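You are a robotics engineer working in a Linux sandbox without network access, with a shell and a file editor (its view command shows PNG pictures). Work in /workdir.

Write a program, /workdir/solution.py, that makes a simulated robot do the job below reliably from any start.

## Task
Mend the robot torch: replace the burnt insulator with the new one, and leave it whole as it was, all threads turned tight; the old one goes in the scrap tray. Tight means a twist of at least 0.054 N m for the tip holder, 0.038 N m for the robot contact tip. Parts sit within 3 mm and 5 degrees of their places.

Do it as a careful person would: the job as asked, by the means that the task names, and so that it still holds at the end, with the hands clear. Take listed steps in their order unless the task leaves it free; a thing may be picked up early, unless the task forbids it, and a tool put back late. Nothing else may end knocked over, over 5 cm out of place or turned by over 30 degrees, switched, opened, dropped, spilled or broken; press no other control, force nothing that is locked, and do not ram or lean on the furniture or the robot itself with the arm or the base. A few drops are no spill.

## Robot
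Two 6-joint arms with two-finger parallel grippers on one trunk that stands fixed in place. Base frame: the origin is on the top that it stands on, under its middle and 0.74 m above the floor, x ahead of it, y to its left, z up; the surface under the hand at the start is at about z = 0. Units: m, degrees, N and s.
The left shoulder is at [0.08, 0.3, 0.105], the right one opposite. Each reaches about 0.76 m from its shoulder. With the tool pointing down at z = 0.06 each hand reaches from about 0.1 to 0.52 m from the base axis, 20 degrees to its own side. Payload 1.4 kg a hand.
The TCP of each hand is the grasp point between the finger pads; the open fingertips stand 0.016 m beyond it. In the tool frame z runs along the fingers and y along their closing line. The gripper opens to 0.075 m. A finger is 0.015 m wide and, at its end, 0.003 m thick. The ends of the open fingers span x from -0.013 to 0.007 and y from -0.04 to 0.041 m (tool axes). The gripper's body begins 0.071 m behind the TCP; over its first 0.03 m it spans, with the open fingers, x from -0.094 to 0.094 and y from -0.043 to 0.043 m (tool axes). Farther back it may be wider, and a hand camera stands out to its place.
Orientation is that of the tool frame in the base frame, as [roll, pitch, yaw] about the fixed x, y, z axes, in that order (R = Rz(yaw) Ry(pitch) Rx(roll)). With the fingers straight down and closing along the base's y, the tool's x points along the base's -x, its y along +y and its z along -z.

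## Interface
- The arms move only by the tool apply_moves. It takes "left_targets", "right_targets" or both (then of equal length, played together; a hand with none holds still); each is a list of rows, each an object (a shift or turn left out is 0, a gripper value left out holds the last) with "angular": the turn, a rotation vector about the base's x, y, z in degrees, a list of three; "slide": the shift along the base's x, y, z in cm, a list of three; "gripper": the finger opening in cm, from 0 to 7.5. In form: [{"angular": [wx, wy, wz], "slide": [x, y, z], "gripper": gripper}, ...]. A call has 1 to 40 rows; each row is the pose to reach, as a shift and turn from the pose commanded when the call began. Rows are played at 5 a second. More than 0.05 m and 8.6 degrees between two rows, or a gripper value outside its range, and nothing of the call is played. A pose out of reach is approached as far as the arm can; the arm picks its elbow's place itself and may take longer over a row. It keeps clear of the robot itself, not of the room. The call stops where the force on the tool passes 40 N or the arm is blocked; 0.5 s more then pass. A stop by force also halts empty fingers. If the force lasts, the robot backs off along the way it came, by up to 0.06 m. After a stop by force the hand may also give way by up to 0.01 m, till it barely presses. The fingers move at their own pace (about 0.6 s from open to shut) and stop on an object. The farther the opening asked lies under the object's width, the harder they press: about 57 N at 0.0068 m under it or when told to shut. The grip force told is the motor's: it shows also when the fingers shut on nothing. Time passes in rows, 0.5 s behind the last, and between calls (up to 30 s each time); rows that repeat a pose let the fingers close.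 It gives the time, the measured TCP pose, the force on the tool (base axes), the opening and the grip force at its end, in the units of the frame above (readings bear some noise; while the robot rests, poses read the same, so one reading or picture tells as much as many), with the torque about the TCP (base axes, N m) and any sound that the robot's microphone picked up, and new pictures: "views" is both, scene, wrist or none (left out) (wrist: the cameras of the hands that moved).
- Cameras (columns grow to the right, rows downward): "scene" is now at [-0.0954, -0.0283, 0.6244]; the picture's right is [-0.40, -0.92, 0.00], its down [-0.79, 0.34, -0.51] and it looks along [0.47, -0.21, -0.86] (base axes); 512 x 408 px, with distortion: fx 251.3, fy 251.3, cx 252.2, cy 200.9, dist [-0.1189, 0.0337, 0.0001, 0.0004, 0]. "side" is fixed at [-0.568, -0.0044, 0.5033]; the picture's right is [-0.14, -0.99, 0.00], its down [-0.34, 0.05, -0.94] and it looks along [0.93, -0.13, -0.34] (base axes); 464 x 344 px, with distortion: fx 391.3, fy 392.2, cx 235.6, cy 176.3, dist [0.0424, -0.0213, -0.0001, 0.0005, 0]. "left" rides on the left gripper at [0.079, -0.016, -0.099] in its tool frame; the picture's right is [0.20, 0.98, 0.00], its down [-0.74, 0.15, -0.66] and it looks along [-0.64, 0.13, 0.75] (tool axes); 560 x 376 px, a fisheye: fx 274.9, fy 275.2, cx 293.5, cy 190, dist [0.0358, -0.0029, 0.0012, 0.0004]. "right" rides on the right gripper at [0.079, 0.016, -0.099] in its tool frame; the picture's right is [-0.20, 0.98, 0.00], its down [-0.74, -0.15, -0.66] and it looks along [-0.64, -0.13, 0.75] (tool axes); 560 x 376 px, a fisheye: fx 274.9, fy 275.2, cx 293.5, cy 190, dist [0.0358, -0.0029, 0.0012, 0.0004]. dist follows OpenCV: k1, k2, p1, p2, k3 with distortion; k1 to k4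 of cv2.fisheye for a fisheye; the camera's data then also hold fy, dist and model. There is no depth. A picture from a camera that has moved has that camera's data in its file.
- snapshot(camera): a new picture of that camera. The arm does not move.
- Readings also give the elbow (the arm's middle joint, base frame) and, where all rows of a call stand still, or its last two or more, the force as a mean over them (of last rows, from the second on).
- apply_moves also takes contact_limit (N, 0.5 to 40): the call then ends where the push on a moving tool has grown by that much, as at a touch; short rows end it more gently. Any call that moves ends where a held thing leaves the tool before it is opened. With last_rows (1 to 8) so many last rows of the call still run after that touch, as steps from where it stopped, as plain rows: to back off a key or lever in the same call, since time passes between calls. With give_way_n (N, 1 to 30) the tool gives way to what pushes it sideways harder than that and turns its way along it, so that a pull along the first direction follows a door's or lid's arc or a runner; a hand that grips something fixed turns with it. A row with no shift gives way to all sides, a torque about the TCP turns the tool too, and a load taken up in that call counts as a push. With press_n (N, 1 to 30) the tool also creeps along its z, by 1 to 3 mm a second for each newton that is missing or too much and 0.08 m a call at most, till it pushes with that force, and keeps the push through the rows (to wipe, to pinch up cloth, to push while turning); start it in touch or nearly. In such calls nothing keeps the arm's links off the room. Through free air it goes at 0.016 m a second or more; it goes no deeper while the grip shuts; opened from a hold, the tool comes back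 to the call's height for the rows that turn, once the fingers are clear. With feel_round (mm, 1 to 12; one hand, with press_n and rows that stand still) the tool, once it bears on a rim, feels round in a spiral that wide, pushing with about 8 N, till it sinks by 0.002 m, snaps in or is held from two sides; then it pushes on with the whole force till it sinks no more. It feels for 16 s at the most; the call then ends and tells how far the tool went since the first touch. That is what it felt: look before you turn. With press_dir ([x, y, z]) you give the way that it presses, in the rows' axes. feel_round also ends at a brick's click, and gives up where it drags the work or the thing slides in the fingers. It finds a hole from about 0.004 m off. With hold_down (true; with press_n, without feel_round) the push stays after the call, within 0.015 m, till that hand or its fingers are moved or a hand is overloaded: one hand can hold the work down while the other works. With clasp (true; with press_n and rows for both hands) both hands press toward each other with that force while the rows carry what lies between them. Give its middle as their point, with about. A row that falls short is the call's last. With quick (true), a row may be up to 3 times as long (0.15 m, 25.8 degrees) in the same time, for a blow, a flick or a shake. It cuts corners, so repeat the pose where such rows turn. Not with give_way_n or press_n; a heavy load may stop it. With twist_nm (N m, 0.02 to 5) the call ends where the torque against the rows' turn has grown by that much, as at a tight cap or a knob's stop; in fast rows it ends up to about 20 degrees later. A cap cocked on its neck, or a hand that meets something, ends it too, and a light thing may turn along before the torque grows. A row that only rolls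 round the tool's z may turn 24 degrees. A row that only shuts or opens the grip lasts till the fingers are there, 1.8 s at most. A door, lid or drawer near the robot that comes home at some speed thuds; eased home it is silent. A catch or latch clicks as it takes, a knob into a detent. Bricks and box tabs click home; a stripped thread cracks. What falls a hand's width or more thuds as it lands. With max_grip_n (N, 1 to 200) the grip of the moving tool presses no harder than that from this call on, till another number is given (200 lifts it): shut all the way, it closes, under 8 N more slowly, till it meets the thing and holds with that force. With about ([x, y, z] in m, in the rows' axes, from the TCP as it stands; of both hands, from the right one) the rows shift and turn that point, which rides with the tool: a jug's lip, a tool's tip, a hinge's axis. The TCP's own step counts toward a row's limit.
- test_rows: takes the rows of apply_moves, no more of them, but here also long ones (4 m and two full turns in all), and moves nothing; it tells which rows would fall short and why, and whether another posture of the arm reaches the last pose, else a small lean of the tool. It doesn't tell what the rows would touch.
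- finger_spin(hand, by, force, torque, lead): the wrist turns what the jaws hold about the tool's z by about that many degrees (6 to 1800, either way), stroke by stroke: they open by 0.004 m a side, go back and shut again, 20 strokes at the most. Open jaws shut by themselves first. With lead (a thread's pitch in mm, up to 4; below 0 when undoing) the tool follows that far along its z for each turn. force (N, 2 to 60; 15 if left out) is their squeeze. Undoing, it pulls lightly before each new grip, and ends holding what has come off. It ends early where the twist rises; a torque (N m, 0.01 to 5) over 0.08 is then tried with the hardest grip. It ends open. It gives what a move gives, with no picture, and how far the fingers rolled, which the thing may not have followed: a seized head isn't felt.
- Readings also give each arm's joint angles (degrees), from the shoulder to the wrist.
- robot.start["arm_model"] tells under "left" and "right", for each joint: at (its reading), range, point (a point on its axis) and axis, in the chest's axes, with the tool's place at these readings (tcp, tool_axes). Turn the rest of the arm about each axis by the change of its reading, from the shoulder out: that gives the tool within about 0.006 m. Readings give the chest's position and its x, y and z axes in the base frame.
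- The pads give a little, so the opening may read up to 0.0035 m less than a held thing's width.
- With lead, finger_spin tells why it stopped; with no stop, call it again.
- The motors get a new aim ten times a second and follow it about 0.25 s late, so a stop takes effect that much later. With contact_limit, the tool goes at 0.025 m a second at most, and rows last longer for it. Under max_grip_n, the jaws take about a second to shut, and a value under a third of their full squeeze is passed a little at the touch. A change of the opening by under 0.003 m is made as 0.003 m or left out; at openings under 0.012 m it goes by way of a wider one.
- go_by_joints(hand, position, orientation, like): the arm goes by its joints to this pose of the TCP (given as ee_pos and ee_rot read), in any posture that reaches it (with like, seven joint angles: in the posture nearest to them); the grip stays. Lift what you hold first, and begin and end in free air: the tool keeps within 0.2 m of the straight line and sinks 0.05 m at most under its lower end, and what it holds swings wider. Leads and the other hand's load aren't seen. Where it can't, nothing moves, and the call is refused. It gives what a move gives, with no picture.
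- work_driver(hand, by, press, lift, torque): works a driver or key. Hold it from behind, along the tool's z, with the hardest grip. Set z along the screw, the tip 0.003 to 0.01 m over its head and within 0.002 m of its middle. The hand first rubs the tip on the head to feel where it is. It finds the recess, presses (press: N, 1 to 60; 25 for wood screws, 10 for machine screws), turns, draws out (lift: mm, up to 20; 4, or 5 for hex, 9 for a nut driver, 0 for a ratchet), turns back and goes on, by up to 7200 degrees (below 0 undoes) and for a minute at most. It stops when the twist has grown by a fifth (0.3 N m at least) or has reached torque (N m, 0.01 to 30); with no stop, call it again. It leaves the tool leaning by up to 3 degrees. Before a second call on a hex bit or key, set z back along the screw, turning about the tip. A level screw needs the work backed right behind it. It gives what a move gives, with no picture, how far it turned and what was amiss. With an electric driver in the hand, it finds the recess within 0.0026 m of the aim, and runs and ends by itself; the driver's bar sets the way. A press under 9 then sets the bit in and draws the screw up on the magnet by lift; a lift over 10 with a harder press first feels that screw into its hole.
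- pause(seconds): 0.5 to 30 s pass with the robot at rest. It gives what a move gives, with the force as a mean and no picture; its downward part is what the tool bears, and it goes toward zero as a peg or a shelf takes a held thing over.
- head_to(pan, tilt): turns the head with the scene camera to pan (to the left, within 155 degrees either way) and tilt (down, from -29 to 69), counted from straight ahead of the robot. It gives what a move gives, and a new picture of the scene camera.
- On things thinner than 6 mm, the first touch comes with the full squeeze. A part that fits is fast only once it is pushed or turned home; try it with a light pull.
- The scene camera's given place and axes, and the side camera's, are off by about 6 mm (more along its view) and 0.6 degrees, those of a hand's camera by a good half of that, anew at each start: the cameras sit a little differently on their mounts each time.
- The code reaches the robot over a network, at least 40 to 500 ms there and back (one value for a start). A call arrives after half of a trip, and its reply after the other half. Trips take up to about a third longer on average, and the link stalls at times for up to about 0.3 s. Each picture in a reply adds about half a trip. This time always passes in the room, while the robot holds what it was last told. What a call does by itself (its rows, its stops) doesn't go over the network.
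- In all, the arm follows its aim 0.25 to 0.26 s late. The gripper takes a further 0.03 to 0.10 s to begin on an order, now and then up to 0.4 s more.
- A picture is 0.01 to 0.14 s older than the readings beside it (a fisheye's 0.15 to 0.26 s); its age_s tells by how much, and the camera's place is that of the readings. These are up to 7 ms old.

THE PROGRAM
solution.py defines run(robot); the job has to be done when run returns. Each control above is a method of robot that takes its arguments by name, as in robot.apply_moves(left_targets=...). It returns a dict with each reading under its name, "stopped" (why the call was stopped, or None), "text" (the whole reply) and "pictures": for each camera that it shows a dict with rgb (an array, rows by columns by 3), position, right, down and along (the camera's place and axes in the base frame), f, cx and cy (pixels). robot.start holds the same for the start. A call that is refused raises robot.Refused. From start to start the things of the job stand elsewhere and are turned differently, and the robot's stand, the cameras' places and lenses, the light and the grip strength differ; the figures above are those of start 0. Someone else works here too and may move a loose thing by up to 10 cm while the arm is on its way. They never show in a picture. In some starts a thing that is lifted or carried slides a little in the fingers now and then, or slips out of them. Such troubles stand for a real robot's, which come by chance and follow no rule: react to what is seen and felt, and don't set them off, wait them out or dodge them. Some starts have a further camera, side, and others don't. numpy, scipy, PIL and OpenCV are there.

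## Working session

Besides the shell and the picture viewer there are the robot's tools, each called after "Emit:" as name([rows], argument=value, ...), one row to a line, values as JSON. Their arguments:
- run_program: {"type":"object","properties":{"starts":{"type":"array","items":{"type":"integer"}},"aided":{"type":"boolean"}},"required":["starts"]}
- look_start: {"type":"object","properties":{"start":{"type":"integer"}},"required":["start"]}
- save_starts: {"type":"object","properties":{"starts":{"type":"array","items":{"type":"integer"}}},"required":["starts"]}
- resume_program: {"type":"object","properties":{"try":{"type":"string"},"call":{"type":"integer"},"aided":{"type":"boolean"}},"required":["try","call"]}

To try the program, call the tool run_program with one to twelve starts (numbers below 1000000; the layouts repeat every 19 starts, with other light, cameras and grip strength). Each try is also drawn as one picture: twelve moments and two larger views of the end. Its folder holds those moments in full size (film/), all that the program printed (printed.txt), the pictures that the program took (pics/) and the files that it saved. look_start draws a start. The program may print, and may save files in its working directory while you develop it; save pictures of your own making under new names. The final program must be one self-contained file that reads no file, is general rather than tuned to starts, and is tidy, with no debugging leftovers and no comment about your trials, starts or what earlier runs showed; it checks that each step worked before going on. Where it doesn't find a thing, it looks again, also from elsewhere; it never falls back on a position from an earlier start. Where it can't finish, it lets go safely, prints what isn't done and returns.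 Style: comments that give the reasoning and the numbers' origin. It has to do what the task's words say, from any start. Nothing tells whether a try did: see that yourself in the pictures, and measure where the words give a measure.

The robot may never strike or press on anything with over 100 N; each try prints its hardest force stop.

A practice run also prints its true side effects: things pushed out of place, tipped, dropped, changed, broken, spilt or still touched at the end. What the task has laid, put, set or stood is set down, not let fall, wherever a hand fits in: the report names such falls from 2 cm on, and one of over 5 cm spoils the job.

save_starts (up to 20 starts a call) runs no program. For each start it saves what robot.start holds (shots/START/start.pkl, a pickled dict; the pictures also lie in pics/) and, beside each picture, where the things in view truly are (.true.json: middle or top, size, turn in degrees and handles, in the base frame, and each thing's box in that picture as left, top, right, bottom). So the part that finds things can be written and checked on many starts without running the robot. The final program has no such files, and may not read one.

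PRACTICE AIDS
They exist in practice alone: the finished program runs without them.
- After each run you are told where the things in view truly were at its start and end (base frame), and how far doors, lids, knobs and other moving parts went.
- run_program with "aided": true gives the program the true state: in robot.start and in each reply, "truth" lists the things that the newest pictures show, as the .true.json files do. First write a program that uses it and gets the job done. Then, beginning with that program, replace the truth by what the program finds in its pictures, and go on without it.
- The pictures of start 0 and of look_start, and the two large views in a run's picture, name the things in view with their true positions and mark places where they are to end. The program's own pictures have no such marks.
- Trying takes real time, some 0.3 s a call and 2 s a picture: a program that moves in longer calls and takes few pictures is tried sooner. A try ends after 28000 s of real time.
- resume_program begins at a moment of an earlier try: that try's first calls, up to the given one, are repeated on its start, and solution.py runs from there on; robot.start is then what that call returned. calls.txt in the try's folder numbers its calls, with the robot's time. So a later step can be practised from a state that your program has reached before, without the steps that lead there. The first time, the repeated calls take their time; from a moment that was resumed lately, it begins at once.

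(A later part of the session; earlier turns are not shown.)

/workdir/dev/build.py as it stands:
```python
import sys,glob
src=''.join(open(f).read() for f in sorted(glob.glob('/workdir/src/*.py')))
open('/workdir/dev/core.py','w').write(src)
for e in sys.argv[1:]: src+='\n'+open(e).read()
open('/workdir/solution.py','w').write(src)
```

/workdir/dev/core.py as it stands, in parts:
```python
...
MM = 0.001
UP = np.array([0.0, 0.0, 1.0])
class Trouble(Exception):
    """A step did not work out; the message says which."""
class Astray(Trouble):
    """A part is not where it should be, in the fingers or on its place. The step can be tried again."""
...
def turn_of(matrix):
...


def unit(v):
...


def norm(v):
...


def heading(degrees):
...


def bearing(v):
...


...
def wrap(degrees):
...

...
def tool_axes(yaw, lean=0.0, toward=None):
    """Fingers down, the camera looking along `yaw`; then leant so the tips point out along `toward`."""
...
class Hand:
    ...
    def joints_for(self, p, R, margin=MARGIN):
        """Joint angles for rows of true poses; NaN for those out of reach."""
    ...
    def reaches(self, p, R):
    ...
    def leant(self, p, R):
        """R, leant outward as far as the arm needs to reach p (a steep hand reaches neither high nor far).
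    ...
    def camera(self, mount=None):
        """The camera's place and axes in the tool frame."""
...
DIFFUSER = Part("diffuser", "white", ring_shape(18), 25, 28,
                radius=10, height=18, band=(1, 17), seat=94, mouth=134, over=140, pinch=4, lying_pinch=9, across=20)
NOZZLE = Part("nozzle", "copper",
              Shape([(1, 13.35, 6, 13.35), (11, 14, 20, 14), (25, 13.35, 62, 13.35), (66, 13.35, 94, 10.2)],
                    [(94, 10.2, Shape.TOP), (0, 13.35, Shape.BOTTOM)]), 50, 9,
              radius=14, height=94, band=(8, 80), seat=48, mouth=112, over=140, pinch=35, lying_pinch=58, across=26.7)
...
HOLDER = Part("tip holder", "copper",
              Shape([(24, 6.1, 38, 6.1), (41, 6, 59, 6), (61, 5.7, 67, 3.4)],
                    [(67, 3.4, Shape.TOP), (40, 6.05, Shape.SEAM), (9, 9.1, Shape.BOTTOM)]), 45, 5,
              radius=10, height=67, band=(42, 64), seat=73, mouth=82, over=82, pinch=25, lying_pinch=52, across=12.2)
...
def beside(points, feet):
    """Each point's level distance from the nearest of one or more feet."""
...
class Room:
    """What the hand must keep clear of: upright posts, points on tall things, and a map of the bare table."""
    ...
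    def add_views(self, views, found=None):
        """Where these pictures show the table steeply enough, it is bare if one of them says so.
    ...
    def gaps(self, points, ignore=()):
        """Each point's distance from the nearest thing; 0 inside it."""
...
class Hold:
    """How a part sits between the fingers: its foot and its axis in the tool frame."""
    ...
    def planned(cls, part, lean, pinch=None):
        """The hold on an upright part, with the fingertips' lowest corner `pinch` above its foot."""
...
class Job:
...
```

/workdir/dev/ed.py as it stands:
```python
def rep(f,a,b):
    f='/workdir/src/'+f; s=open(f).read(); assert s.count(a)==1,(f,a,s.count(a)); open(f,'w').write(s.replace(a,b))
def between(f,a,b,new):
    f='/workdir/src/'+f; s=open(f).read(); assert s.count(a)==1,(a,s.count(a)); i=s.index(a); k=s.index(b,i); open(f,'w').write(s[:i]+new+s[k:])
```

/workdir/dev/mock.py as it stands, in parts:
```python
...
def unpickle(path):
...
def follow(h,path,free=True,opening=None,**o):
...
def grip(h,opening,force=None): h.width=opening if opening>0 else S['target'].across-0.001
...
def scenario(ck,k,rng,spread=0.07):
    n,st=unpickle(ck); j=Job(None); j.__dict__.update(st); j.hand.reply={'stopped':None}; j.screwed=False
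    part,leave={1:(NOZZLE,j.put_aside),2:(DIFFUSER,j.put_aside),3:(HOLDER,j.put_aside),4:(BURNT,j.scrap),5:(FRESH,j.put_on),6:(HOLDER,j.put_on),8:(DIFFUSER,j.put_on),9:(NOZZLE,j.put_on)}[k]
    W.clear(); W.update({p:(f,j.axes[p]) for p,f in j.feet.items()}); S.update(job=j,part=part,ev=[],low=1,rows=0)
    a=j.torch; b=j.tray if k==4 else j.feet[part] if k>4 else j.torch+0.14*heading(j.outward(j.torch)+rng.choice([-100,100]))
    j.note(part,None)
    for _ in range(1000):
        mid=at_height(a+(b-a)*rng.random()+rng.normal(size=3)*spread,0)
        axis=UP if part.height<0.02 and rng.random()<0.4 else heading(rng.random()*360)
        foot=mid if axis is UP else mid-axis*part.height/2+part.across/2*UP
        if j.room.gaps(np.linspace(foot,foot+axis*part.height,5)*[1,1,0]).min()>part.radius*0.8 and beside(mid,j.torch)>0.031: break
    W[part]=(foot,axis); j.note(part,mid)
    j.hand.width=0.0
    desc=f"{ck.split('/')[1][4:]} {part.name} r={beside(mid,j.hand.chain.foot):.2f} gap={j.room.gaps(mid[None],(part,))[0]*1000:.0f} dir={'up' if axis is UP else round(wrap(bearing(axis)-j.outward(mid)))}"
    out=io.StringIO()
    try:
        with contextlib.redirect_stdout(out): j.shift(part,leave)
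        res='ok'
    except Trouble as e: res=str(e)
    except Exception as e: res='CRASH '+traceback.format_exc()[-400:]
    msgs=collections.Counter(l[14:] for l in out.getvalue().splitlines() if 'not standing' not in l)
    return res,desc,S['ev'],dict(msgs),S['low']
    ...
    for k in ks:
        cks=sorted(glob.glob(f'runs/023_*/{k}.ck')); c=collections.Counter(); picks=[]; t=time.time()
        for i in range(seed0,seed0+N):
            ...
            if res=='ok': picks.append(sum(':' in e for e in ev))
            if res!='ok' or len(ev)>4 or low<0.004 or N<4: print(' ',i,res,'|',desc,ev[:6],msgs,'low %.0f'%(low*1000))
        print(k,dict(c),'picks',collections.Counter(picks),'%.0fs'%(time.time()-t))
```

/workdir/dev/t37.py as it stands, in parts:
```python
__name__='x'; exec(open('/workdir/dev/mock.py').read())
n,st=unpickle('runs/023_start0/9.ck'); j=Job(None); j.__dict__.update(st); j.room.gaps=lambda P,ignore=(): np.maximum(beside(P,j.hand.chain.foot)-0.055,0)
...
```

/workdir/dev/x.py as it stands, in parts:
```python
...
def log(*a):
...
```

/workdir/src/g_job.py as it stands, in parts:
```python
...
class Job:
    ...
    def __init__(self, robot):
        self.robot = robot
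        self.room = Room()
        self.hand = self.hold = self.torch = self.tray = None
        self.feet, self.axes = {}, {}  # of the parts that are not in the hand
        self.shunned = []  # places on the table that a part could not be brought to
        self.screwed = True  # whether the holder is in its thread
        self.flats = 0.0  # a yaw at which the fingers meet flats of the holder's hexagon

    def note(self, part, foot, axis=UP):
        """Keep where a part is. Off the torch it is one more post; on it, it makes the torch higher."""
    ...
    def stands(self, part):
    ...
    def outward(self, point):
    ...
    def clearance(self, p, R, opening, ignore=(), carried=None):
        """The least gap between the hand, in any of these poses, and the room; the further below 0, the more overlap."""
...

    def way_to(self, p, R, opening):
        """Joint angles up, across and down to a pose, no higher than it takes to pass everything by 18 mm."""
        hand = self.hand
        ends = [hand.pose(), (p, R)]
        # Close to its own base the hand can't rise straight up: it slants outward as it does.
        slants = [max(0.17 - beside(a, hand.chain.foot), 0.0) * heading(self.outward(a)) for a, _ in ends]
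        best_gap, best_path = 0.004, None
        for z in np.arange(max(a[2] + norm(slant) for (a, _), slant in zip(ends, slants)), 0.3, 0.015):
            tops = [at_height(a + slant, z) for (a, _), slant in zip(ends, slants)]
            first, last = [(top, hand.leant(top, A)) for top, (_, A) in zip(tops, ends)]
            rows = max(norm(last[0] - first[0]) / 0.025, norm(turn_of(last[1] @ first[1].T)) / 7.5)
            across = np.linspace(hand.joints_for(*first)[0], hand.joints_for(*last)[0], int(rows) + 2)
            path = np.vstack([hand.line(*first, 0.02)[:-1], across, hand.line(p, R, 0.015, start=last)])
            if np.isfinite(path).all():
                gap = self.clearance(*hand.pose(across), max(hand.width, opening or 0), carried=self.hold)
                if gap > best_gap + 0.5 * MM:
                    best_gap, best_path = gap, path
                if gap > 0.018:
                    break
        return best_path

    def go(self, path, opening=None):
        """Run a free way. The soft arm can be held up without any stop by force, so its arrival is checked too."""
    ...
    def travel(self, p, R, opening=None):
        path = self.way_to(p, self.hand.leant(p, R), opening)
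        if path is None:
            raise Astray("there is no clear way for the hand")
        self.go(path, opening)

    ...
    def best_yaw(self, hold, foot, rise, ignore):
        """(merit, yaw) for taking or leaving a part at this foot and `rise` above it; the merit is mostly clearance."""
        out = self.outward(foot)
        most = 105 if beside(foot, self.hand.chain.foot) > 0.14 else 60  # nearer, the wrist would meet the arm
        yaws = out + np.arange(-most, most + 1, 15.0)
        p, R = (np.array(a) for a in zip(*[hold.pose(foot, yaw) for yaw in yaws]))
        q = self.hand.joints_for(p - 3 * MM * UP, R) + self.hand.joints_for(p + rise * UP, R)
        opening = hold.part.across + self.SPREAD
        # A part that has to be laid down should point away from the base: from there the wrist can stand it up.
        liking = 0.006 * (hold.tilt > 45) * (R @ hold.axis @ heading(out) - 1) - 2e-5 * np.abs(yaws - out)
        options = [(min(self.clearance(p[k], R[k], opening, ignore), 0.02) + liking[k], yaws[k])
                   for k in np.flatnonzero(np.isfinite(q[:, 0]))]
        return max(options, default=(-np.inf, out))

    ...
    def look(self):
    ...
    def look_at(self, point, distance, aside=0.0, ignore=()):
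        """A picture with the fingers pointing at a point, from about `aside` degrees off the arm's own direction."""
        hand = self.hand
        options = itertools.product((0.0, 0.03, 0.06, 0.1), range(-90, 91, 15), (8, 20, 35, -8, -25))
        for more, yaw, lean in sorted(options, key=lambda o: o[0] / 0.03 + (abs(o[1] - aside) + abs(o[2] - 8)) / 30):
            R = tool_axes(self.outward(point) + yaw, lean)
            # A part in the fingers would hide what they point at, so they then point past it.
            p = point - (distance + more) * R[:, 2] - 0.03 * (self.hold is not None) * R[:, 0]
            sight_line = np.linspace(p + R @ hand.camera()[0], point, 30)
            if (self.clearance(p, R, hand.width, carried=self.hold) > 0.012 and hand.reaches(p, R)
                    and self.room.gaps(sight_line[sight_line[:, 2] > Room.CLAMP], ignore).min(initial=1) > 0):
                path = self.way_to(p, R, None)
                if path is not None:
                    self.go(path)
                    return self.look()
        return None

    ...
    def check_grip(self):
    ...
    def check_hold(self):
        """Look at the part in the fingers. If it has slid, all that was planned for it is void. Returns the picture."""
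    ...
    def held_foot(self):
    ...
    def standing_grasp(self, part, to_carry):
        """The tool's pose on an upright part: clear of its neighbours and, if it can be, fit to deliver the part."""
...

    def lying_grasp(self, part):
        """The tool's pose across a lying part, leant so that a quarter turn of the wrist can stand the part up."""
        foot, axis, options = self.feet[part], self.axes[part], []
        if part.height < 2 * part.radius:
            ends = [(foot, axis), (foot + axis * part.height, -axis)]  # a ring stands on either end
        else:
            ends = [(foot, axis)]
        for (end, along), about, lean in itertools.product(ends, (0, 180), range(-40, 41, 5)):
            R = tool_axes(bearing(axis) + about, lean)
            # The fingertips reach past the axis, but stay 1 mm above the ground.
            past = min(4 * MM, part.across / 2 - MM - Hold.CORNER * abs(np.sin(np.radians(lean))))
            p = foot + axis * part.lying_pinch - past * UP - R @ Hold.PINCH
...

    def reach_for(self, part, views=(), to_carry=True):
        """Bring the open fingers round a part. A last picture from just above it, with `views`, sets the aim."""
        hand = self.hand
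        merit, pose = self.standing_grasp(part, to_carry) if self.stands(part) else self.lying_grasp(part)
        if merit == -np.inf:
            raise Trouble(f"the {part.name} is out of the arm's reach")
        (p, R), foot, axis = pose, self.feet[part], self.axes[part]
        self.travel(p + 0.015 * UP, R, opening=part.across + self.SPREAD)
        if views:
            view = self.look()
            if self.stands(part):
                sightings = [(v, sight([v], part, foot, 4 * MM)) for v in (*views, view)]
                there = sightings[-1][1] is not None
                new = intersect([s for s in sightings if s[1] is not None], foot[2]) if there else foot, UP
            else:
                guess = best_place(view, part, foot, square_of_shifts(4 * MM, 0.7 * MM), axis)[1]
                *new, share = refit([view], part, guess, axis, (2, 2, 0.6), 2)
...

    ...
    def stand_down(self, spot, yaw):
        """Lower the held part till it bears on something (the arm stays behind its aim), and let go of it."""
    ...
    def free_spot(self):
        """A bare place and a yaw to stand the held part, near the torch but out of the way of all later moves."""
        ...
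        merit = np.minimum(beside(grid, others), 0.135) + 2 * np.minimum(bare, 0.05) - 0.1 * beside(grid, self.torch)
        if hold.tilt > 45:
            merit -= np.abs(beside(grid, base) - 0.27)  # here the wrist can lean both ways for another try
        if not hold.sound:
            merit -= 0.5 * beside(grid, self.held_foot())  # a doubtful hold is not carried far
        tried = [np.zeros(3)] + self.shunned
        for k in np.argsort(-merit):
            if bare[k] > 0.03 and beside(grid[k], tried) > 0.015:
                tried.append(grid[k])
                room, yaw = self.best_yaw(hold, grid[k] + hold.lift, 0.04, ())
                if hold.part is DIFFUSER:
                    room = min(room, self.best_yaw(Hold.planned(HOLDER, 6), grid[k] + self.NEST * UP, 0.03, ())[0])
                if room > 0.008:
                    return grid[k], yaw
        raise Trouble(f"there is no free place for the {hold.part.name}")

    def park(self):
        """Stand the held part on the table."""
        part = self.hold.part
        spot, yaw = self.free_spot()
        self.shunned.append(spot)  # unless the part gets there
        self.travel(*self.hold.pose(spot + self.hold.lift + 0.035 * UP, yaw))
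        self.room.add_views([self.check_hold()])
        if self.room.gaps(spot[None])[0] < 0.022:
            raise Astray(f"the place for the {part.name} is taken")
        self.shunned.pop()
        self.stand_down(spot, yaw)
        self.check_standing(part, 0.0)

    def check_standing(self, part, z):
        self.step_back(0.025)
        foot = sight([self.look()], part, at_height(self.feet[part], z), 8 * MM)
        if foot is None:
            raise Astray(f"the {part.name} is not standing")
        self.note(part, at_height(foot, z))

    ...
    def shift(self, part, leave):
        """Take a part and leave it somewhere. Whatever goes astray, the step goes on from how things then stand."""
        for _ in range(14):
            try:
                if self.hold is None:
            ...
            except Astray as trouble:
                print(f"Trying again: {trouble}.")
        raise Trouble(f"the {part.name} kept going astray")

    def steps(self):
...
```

```bash
cd /workdir; python3 - <<'E'
exec(open('dev/ed.py').read())
rep('g_job.py',"""        self.shunned = []  # places on the table that a part could not be brought to
""","""        self.goal, self.failed = None, []  # the pose last made for, and those at which this step has gone astray
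""")
rep('g_job.py',"""    def way_to(self, p, R, opening):""",'''    def elbow_room(self, p, R, part, ignore, enough):
        """The open hand's clearance at a part, as far as it matters. It counts less where a try has failed already."""
        room = min(self.clearance(p, R, part.across + self.SPREAD, ignore), enough)
        failures = sum(beside(p, a) < 0.015 and norm(turn_of(R @ A.T)) < 25 for a, A in self.failed)
        return min(room, room * 0.3 ** failures)

    def way_to(self, p, R, opening):''')
rep('g_job.py',"""        path = self.way_to(p, self.hand.leant(p, R), opening)
""","""        self.goal = p, R
        path = self.way_to(p, self.hand.leant(p, R), opening)
""")
between('g_job.py',"        opening = hold.part.across + self.SPREAD\n","        return max(options, default","""        # A part that has to be laid down should lie across the arm's direction: there the wrist leans farthest.
        liking = -0.006 * (hold.tilt > 45) * np.abs(R @ hold.axis @ heading(out)) - 2e-5 * np.abs(yaws - out)
        options = [(self.elbow_room(p[k], R[k], hold.part, ignore, 0.02) + liking[k], yaws[k])
                   for k in np.flatnonzero(np.isfinite(q[:, 0]))]
""")
between('g_job.py',"    def lying_grasp","    def reach_for",'''    def lying_grasp(self, part, foot, axis):
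        """(merit, pose, foot, axis): the tool across a lying part, leant so that the wrist can then stand the part up.

        The merit is above 0 if it can. A ring stands on either end, so foot and axis may come back reversed.
        """
        ends = [(foot, axis)] + [(foot + axis * part.height, -axis)] * int(part.height < 2 * part.radius)
        options = [(-np.inf, None, foot, axis)]
        for about, lean in itertools.product((0, 180), range(-40, 41, 5)):
            R = tool_axes(bearing(axis) + about, lean)
            # The fingertips reach past the axis, but stay 1 mm above the ground.
            past = min(4 * MM, part.across / 2 - MM - Hold.CORNER * abs(np.sin(np.radians(lean))))
            p = foot + axis * part.lying_pinch - past * UP - R @ Hold.PINCH
            if self.hand.reaches(np.array([p, p + 0.025 * UP]), R):
                room = self.elbow_room(p, R, part, (part,), 0.009)
                for end, along in ends:
                    hold = Hold(part, R.T @ (end - p), R.T @ along)
                    # Holds that lean back can be set down at fewer places.
                    cost = 0.0065 if hold.tilt > 45 else 5e-5 * hold.tilt + 0.001 * (hold.lean < 0)
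                    options.append((room - 0.003 - cost - 1e-5 * abs(hold.lean), (p, R), end, along))
        return max(options, key=lambda option: option[0])

''')
rep('g_job.py',"""        merit, pose = self.standing_grasp(part, to_carry) if self.stands(part) else self.lying_grasp(part)
""","""        if self.stands(part):
            merit, pose = self.standing_grasp(part, to_carry)
        else:
            merit, pose, *lie = self.lying_grasp(part, self.feet[part], self.axes[part])
            self.note(part, *lie)
""")
between('g_job.py',"        if hold.tilt > 45:\n            merit","    def check_standing",'''        if not hold.sound:
            merit -= 0.5 * beside(grid, self.held_foot())  # a doubtful hold is not carried far
        tried, best = [np.zeros(3)], (0.002, None)
        for k in np.argsort(-merit):
            if bare[k] > 0.03 and beside(grid[k], tried) > 0.02:
                tried.append(grid[k])
                room, yaw = self.best_yaw(hold, grid[k] + hold.lift, 0.04, ())
                if hold.part is DIFFUSER:
                    room = min(room, self.best_yaw(Hold.planned(HOLDER, 6), grid[k] + self.NEST * UP, 0.03, ())[0])
                if hold.tilt > 45 and room > best[0]:
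                    axis = unit(hold.pose(grid[k], yaw)[1] @ hold.axis * [1, 1, 0])
                    if self.lying_grasp(hold.part, grid[k] + hold.lift, axis)[0] < 0:
                        room = min(room, 0.0021)
                best = max(best, (room, (grid[k], yaw)), key=lambda option: option[0])
                if room > 0.008:
                    break
        if best[1] is None:
            raise Trouble(f"there is no free place for the {hold.part.name}")
        return best[1]

    def park(self):
        """Stand the held part on the table."""
        part = self.hold.part
        spot, yaw = self.free_spot()
        self.travel(*self.hold.pose(spot + self.hold.lift + 0.035 * UP, yaw))
        self.room.add_views([self.check_hold()])
        if self.room.gaps(spot[None])[0] < 0.022:
            raise Astray(f"the place for the {part.name} is taken")
        self.stand_down(spot, yaw)
        self.check_standing(part, 0.0)

''')
rep('g_job.py',"""        for _ in range(14):
            try:""","""        self.failed = []
        for _ in range(14):
            try:""")
rep('g_job.py',"""                print(f"Trying again: {trouble}.")
""","""                print(f"Trying again: {trouble}.")
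                self.failed += [self.goal] * (self.goal is not None)
""")
rep('g_job.py',"""        options = itertools.product((0.0, 0.03, 0.06, 0.1), range(-90, 91, 15), (8, 20, 35, -8, -25))
""","""        out, close = self.outward(point), beside(point, hand.chain.foot) < 0.15
        options = itertools.product((0.0, 0.03, 0.06, 0.1), range(-90, 91, 15), (8, 20, 35, -8, -25, -40))
""")
rep('g_job.py',"""            R = tool_axes(self.outward(point) + yaw, lean)
""","""            R = tool_axes(out + yaw, lean, out if close else None)  # close to its base, the hand leans away from that
""")
s=open('dev/mock.py').read()
s=s.replace("j.screwed=False","j.screwed=False").replace("print(' ',i,res,'|',desc,ev[:6],msgs,'low %.0f'%(low*1000))","shown+=1; shown<9 and print(' ',i,res[-30:],'|',desc,' '.join(ev[:5]),msgs or '','low %.0f'%(low*1000))").replace("picks=[];","picks=[]; shown=0;")
open('dev/mock.py','w').write(s)
E
python3 dev/build.py dev/x.py
(python3 dev/mock.py 9 60 > /tmp/m1.txt 2>&1 &  python3 dev/mock.py 6 60 > /tmp/m2.txt 2>&1; wait); cut -c1-250 /tmp/m1.txt /tmp/m2.txt
```

```text
  2 the nozzle was not found | start13 nozzle r=0.10 gap=33 dir=-117 nolook nolook  low 180
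  32 ok | start0 nozzle r=0.21 gap=43 dir=97 noz:50/0@0.22 noz:10/0@0.18  low 3
  34 the nozzle was not found | start13 nozzle r=0.09 gap=24 dir=-67 nolook nolook  low 180
  50 the nozzle was not found | start13 nozzle r=0.13 gap=24 dir=-24 nolook nolook  low 180
  52 s no free place for the nozzle | start23456 nozzle r=0.31 gap=60 dir=-56 noz:-40/90@0.29  low 3
9 {'ok': 56, 'the nozzle was not found': 3, 'there is no free place for the nozzle': 1} picks Counter({2: 35, 3: 21}) 62s
6 {'ok': 60} picks Counter({3: 44, 2: 14, 4: 2}) 133s
```

```bash
cd /workdir; for i in 0 4 8; do python3 dev/mock.py 6 3 $i | cut -c1-200; done; python3 - <<'E'
__name__='x'; exec(open('/workdir/dev/mock.py').read())
ims=[]
for s in (0,12,13,17):
    n,st=unpickle(f'runs/023_start{s}/6.ck'); r=st['room']; im=cv2.cvtColor(r.bare.astype(np.uint8)*200,cv2.COLOR_GRAY2BGR)
    for name,(f,rad,top) in r.posts.items():
        for q in np.atleast_2d(f): cv2.circle(im,tuple(((q[:2]-r.CORNER)/r.CELL)[::-1].astype(int)),int(rad/r.CELL),(0,0,255),1)
    ims.append(cv2.resize(im[::-1,::-1],None,fx=2,fy=2,interpolation=0))
cv2.imwrite('pics/a.png',np.vstack([np.hstack(ims[:2]),np.hstack(ims[2:])]))
E
```

```text
  0 ok | start0 tip holder r=0.31 gap=26 dir=-88 tip:10/90@0.31 tip:-54/1@0.23 tip:-5/0@0.18  low 16
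  1 ok | start12 tip holder r=0.36 gap=23 dir=-99 tip:-10/90@0.37 tip:60/0@0.40 tip:-5/0@0.25  low 11
  2 ok | start13 tip holder r=0.28 gap=39 dir=-154 tip:-54/1@0.31 tip:6/0@0.40  low 16
6 {'ok': 3} picks Counter({3: 2, 2: 1}) 5s
  4 ok | start23456 tip holder r=0.40 gap=41 dir=-15 tip:15/90@0.36 tip:60/0@0.18 tip:-5/0@0.19  low 11
  5 ok | start3307 tip holder r=0.38 gap=89 dir=83 tip:60/0@0.37 tip:6/0@0.37  low 11
  6 ok | start4512 tip holder r=0.28 gap=39 dir=-41 tip:0/90@0.25 tip:60/0@0.18 tip:-5/0@0.19  low 11
6 {'ok': 3} picks Counter({3: 2, 2: 1}) 3s
  8 ok | start8888 tip holder r=0.39 gap=80 dir=-98 tip:-0/90@0.39 tip:60/0@0.40 tip:-5/0@0.19  low 11
  9 ok | start0 tip holder r=0.16 gap=86 dir=48 tip:-0/90@0.14 tip:60/0@0.17 tip:-5/0@0.28  low 11
  10 ok | start12 tip holder r=0.40 gap=58 dir=37 tip:0/90@0.37 tip:60/0@0.25 tip:-5/0@0.25  low 11
6 {'ok': 3} picks Counter({3: 3}) 7s
```

View /workdir/pics/a.png

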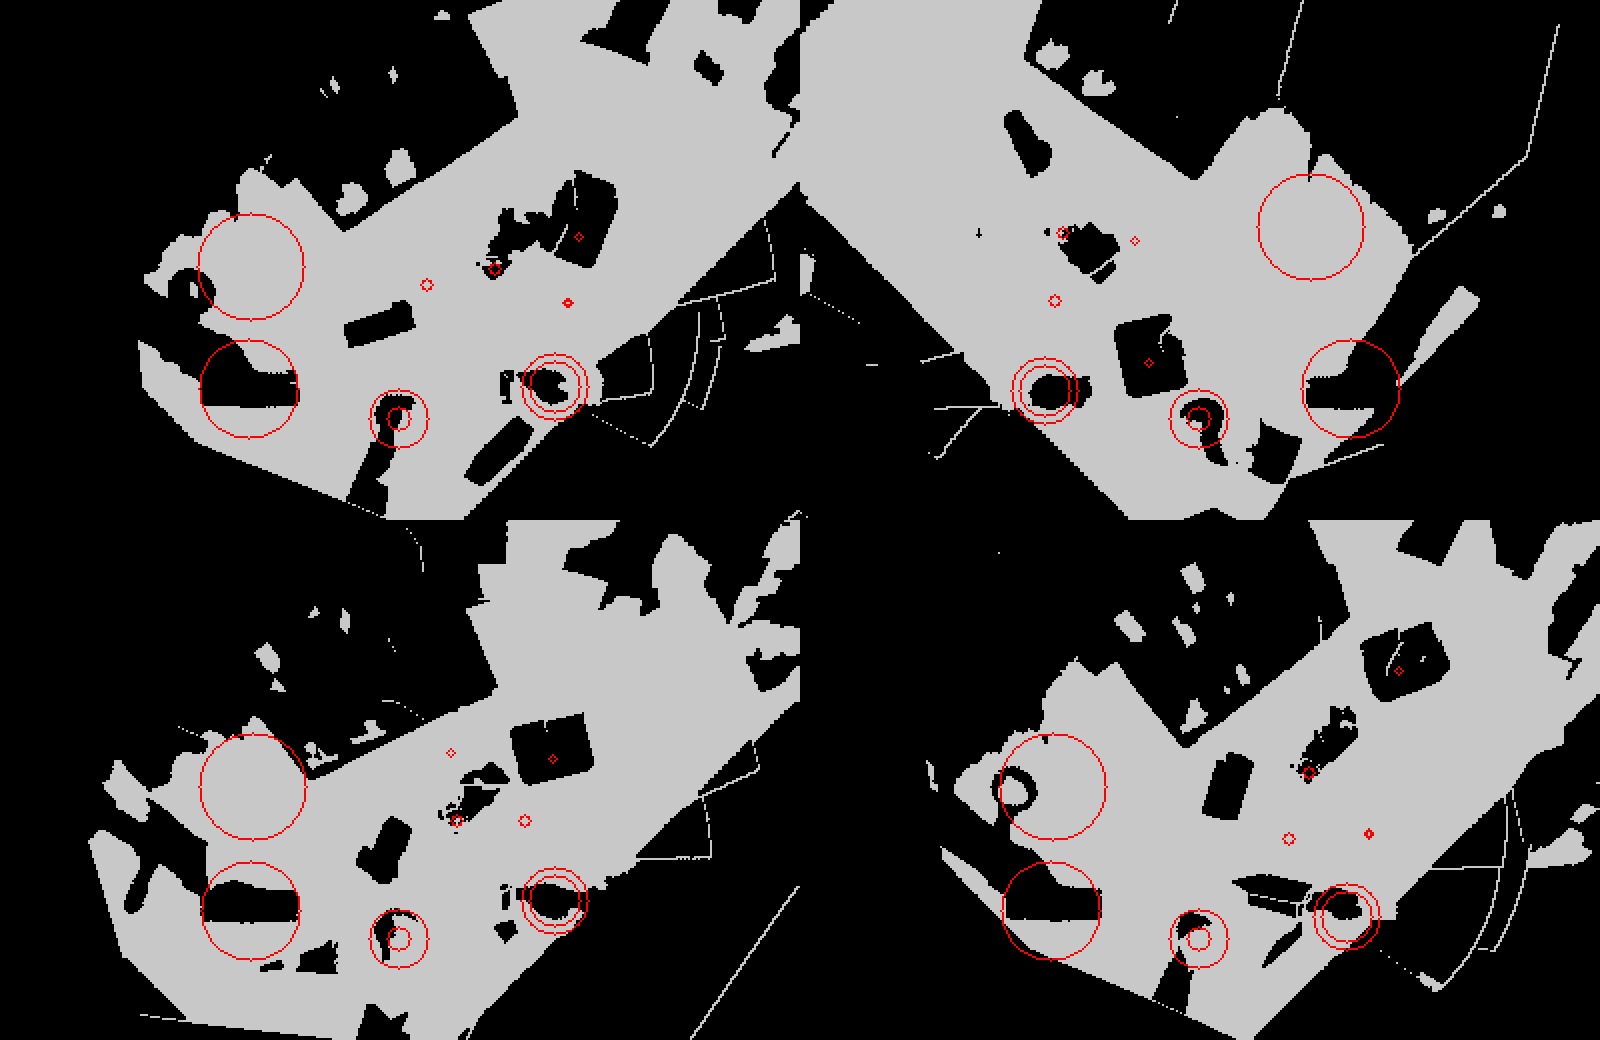

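```bash
cd /workdir; cat > dev/t38.py <<'E'
__name__='x'; exec(open('/workdir/dev/mock.py').read())
_la=Job.look_at
def la(j,point,distance,aside=0.0,ignore=()):
    r=_la(j,point,distance,aside,ignore)
    if r is None and not S.get('done'):
        S['done']=1; hand=j.hand; print('point',point,'base',hand.chain.foot,'hand',hand.pose()[0],j.clearance(*hand.pose(),hand.width)); c=collections.Counter(); out=j.outward(point)
        for more,yaw,lean in itertools.product((0.0,0.03,0.06,0.1),range(-90,91,15),(8,20,35,-8,-25,-40)):
            R=tool_axes(out+yaw,lean,out); p=point-(distance+more)*R[:,2]; sl=np.linspace(p+R@hand.camera()[0],point,30)
            c[(bool(j.clearance(p,R,hand.width)>0.012),hand.reaches(p,R),bool(j.room.gaps(sl[sl[:,2]>Room.CLAMP],ignore).min(initial=1)>0))]+=1
        print(c)
    return r
Job.look_at=la
cks=sorted(glob.glob('runs/023_*/9.ck'))
for i in (2,34,50): S['done']=0; print(scenario(cks[i%len(cks)],9,np.random.default_rng(i*10+9))[:2])
E
python3 dev/t38.py
```

```text
('the nozzle was not found', 'start13 nozzle r=0.10 gap=33 dir=-117')
('the nozzle was not found', 'start13 nozzle r=0.09 gap=24 dir=-67')
('the nozzle was not found', 'start13 nozzle r=0.13 gap=24 dir=-24')
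```

```bash
cd /workdir; sed -i 's/^_la=Job.look_at/_la=Job.look_at; S["done"]=0/; s/if r is None and not S.get(.done.):/if r is None and not S["done"]:/' dev/t38.py; sed -i 's/^Job.look=lambda j: .view./Job.look=lambda j: "view"/' dev/mock.py; grep -n "S.update\|W.clear" dev/mock.py | cut -c1-150; python3 - <<'E'
s=open('/workdir/dev/t38.py').read()
s=s.replace("print(scenario(cks[i%len(cks)],9,np.random.default_rng(i*10+9))[:2])","print(scenario(cks[i%len(cks)],9,np.random.default_rng(i*10+9))[:3], S['done'])")
open('/workdir/dev/t38.py','w').write(s)
E
python3 dev/t38.py; sed -n '/    def locate/,/raise Trouble/p' src/g_job.py | tail -9
```

```text
64:    W.clear(); W.update({p:(f,j.axes[p]) for p,f in j.feet.items()}); S.update(job=j,part=part,ev=[],low=1,rows=0)
('the nozzle was not found', 'start13 nozzle r=0.10 gap=33 dir=-117', ['nolook', 'nolook']) 1
('the nozzle was not found', 'start13 nozzle r=0.09 gap=24 dir=-67', ['nolook', 'nolook']) 1
('the nozzle was not found', 'start13 nozzle r=0.13 gap=24 dir=-24', ['nolook', 'nolook']) 1
                return []
        tried = []
        for point in itertools.chain([middle], (p for view in self.look_around(middle) for p in self.leads(view, part, middle))):
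            if sum(beside(point, other) < 0.03 for other in tried) < 2 and len(tried) < 16:
                tried.append(point)
                views = self.inspect(part, point, floor)
                if views is not None:
                    return views
        raise Trouble(f"the {part.name} was not found")
```

```bash
cd /workdir; sed -i "s/hand.width)); c=/hand.width),file=sys.stderr); c=/; s/        print(c)/        print(c,file=sys.stderr)/" dev/t38.py; python3 dev/t38.py 2>&1 | cut -c1-260
```

```text
point [ 0.178 -0.339  0.094] base [ 0.079 -0.312  0.   ] hand [ 0.239 -0.117  0.135] -0.044
Counter({(True, False, True): 132, (False, False, True): 70, (False, False, False): 69, (False, True, False): 23, (False, True, True): 12, (True, False, False): 6})
point [ 0.172 -0.322  0.094] base [ 0.079 -0.312  0.   ] hand [ 0.239 -0.117  0.135] -0.044
Counter({(True, False, True): 123, (False, False, False): 94, (False, False, True): 71, (False, True, False): 18, (False, True, True): 6})
point [ 0.178 -0.23   0.094] base [ 0.079 -0.312  0.   ] hand [ 0.239 -0.117  0.135] -0.044
Counter({(True, False, True): 137, (False, False, True): 68, (False, True, True): 39, (False, False, False): 34, (False, True, False): 33, (True, False, False): 1})
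('the nozzle was not found', 'start13 nozzle r=0.10 gap=33 dir=-117', ['nolook', 'nolook']) 1
('the nozzle was not found', 'start13 nozzle r=0.09 gap=24 dir=-67', ['nolook', 'nolook']) 1
('the nozzle was not found', 'start13 nozzle r=0.13 gap=24 dir=-24', ['nolook', 'nolook']) 1
```

```bash
cd /workdir; python3 - <<'E'
exec(open('dev/ed.py').read())
between('g_job.py',"    def look_at","    def scene",'''    def look_at(self, point, distance, aside=0.0, ignore=()):
        """A picture with the fingers pointing at a point, from about `aside` degrees off the arm's own direction."""
        hand, out = self.hand, self.outward(point)
        at, axes = hand.camera()
        # The hand can't stand over a point close to its own base, but the wide lens sees that from beside.
        aim = point + max(0.18 - beside(point, hand.chain.foot), 0.0) * heading(out)
        options = itertools.product((0.0, 0.03, 0.06, 0.1), range(-90, 91, 15), (8, 20, 35, -8, -25))
        for more, yaw, lean in sorted(options, key=lambda o: o[0] / 0.03 + (abs(o[1] - aside) + abs(o[2] - 8)) / 30):
            R = tool_axes(out + yaw, lean)
            # A part in the fingers would hide what they point at, so they then point past it.
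            p = aim - (distance + more) * R[:, 2] - 0.03 * (self.hold is not None) * R[:, 0]
            sight_line = np.linspace(p + R @ at, point, 30)
            right, down, along = (point - sight_line[0]) @ R @ axes
            if (abs(right) < 0.8 * along and abs(down) < 0.5 * along and hand.reaches(p, R)
                    and self.clearance(p, R, hand.width, carried=self.hold) > 0.012
                    and self.room.gaps(sight_line[sight_line[:, 2] > Room.CLAMP], ignore).min(initial=1) > 0):
                path = self.way_to(p, R, None)
                if path is not None:
                    self.go(path)
                    return self.look()
        return None

''')
E
python3 dev/build.py dev/x.py
(python3 dev/mock.py 9,1,2,4 60 > /tmp/m1.txt 2>&1 &  python3 dev/mock.py 3,5,8 60 > /tmp/m2.txt 2>&1; wait); cut -c1-230 /tmp/m1.txt /tmp/m2.txt
```

```text
  2 s no free place for the nozzle | start13 nozzle r=0.10 gap=33 dir=-117 noz:-40/90@0.13  low 3
  32 ok | start0 nozzle r=0.21 gap=43 dir=97 noz:50/0@0.22 noz:10/0@0.18  low 3
  34 ok | start13 nozzle r=0.09 gap=24 dir=-67 noz:50/0@0.09 noz:10/0@0.17  low 3
  52 s no free place for the nozzle | start23456 nozzle r=0.31 gap=60 dir=-56 noz:-40/90@0.29  low 3
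9 {'ok': 58, 'there is no free place for the nozzle': 2} picks Counter({2: 37, 3: 21}) 60s
  10 ok | start8 nozzle r=0.30 gap=32 dir=103 noz:50/0@0.31  low 3
  45 s no free place for the nozzle | start7013 nozzle r=0.11 gap=39 dir=-126 noz:-40/90@0.14  low 3
1 {'ok': 59, 'there is no free place for the nozzle': 1} picks Counter({1: 31, 2: 27, 3: 1}) 38s
2 {'ok': 60} picks Counter({1: 54, 2: 4, 3: 2}) 36s
  37 ok | start17 burnt insulator r=0.43 gap=26 dir=-152 bur:5/90@0.44 bur:10/90@0.40 bur:-0/90@0.37 bur:-33/32@0.37 bur:14/0@0.40  low 14
4 {'ok': 60} picks Counter({1: 49, 2: 10, 5: 1}) 35s
3 {'ok': 60} picks Counter({2: 29, 1: 20, 3: 7, 4: 4}) 80s
5 {'ok': 60} picks Counter({1: 31, 2: 23, 3: 6}) 52s
  10 the diffuser kept going astray | start12 diffuser r=0.19 gap=30 dir=-149  {'there is no clear way for the hand.': 14} low 85
8 {'ok': 59, 'the diffuser kept going astray': 1} picks Counter({2: 31, 1: 20, 3: 8}) 62s
```

```bash
cd /workdir; sed -i 's/itertools.product((0, 180), range(-40, 41, 5))/itertools.product((0, 180), range(-35, 36, 5))/' src/g_job.py; python3 dev/build.py dev/x.py; cat > dev/t39.py <<'E'
__name__='x'; exec(open('/workdir/dev/mock.py').read())
_t=Job.travel
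def t(j,p,R,opening=None):
    try: _t(j,p,R,opening)
    except Astray:
        h=j.hand; print(p,'r',round(beside(p,h.chain.foot),3),'yaw',round(wrap(bearing(R[:,1])-90-j.outward(p))),'z',R[:,2],'clear',j.clearance(p,R,.034),j.clearance(p+.1*UP,h.leant(p+.1*UP,R),.034),'now',j.clearance(*h.pose(),.034),h.joints_for(p,R),h.q,file=sys.stderr); raise
Job.travel=t
k,i=int(sys.argv[1]),int(sys.argv[2])
cks=sorted(glob.glob(f'runs/023_*/{k}.ck'))
print(scenario(cks[i%len(cks)],k,np.random.default_rng(i*10+k))[:3])
E
python3 dev/t39.py 8 10 2>&1 | cut -c1-260 | (head -5; tail -1)
```

```text
[0.229 0.244 0.033] r 0.183 yaw -148 z [ 0.562  0.117 -0.819] clear -0.022 -0.022 now -0.022 [[  64.693  -39.913  164.612   43.248  123.719 -108.25 ]] [ 10.817   0.712 120.021  64.081  86.927  19.657]
[0.229 0.244 0.033] r 0.183 yaw -148 z [ 0.562  0.117 -0.819] clear -0.022 -0.022 now -0.022 [[  64.693  -39.913  164.612   43.248  123.719 -108.25 ]] [ 10.817   0.712 120.021  64.081  86.927  19.657]
[0.229 0.244 0.033] r 0.183 yaw -148 z [ 0.562  0.117 -0.819] clear -0.022 -0.022 now -0.022 [[  64.693  -39.913  164.612   43.248  123.719 -108.25 ]] [ 10.817   0.712 120.021  64.081  86.927  19.657]
[0.229 0.244 0.033] r 0.183 yaw -148 z [ 0.562  0.117 -0.819] clear -0.022 -0.022 now -0.022 [[  64.693  -39.913  164.612   43.248  123.719 -108.25 ]] [ 10.817   0.712 120.021  64.081  86.927  19.657]
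[0.229 0.244 0.033] r 0.183 yaw -148 z [ 0.562  0.117 -0.819] clear -0.022 -0.022 now -0.022 [[  64.693  -39.913  164.612   43.248  123.719 -108.25 ]] [ 10.817   0.712 120.021  64.081  86.927  19.657]
```

```bash
cd /workdir; python3 - <<'E'
exec(open('dev/ed.py').read())
rep('g_job.py',"return min(room, room * 0.3 ** failures)","return room * 0.3 ** failures if room > 0 else room - 0.01 * failures")
rep('g_job.py',"""        (p, R), foot, axis = pose, self.feet[part], self.axes[part]
""","""        (p, R), foot, axis = pose, self.feet[part], self.axes[part]
        opening = part.across + self.SPREAD
        if part is not NOZZLE and self.clearance(p, R, opening, (part,)) < min(self.clearance(p, R, opening, (part, NOZZLE)), 0):
            self.shift(NOZZLE, self.put_aside)
            raise Astray(f"the nozzle stood too close to the {part.name}")
""")
rep('g_job.py',"self.travel(p + 0.015 * UP, R, opening=part.across + self.SPREAD)","self.travel(p + 0.015 * UP, R, opening)")
E
cat > dev/drop.py <<'E'
# dev test: let parts fall on purpose, at a random place of a carry, to practise the recovery
_go=Job.go
def _dropping_go(j,path,opening=None):
    if 'rng' not in DEV:
        DEV['rng']=np.random.default_rng(int(abs(j.robot.start['pictures']['scene']['f'])*1000)+DEV.get('seed',0))
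        DEV['drops']=set(DEV['rng'].choice(DEV.get('among',[1,2,3,4,5,6,8,9]),DEV.get('count',3),replace=False))
    if j.hold is not None and DEV['stage'] in DEV['drops']:
        DEV['drops'].discard(DEV['stage']); k=1+int(DEV['rng'].random()*(len(path)-1))
        j.hand.follow(path[:k]); log(f"  TEST DROP {j.hold.part.name} from {j.held_foot()*1000}")
        j.hand.grip(j.hand.width+0.008); j.hand.grip(0.0); j.check_grip()
    return _go(j,path,opening)
Job.go=_dropping_go
E
python3 dev/build.py dev/x.py dev/drop.py; python3 dev/mock.py 8 3 9 | cut -c1-200
```

```text
  9 ok | start0 diffuser r=0.09 gap=16 dir=up dif:-31/0@0.09 dif:6/0@0.40  low 16
  10 ok | start12 diffuser r=0.19 gap=30 dir=-149 noz:10/0@0.18 dif:5/90@0.20 dif:40/15@0.20 dif:24/0@0.19 {'there is no clear way for the hand.': 1, 'the nozzle stood too close to the diffuser.': 1} 
  11 ok | start13 diffuser r=0.39 gap=41 dir=-21 dif:15/90@0.38 dif:40/15@0.37 dif:10/0@0.37  low 10
8 {'ok': 3} picks Counter({2: 1, 4: 1, 3: 1}) 7s
```

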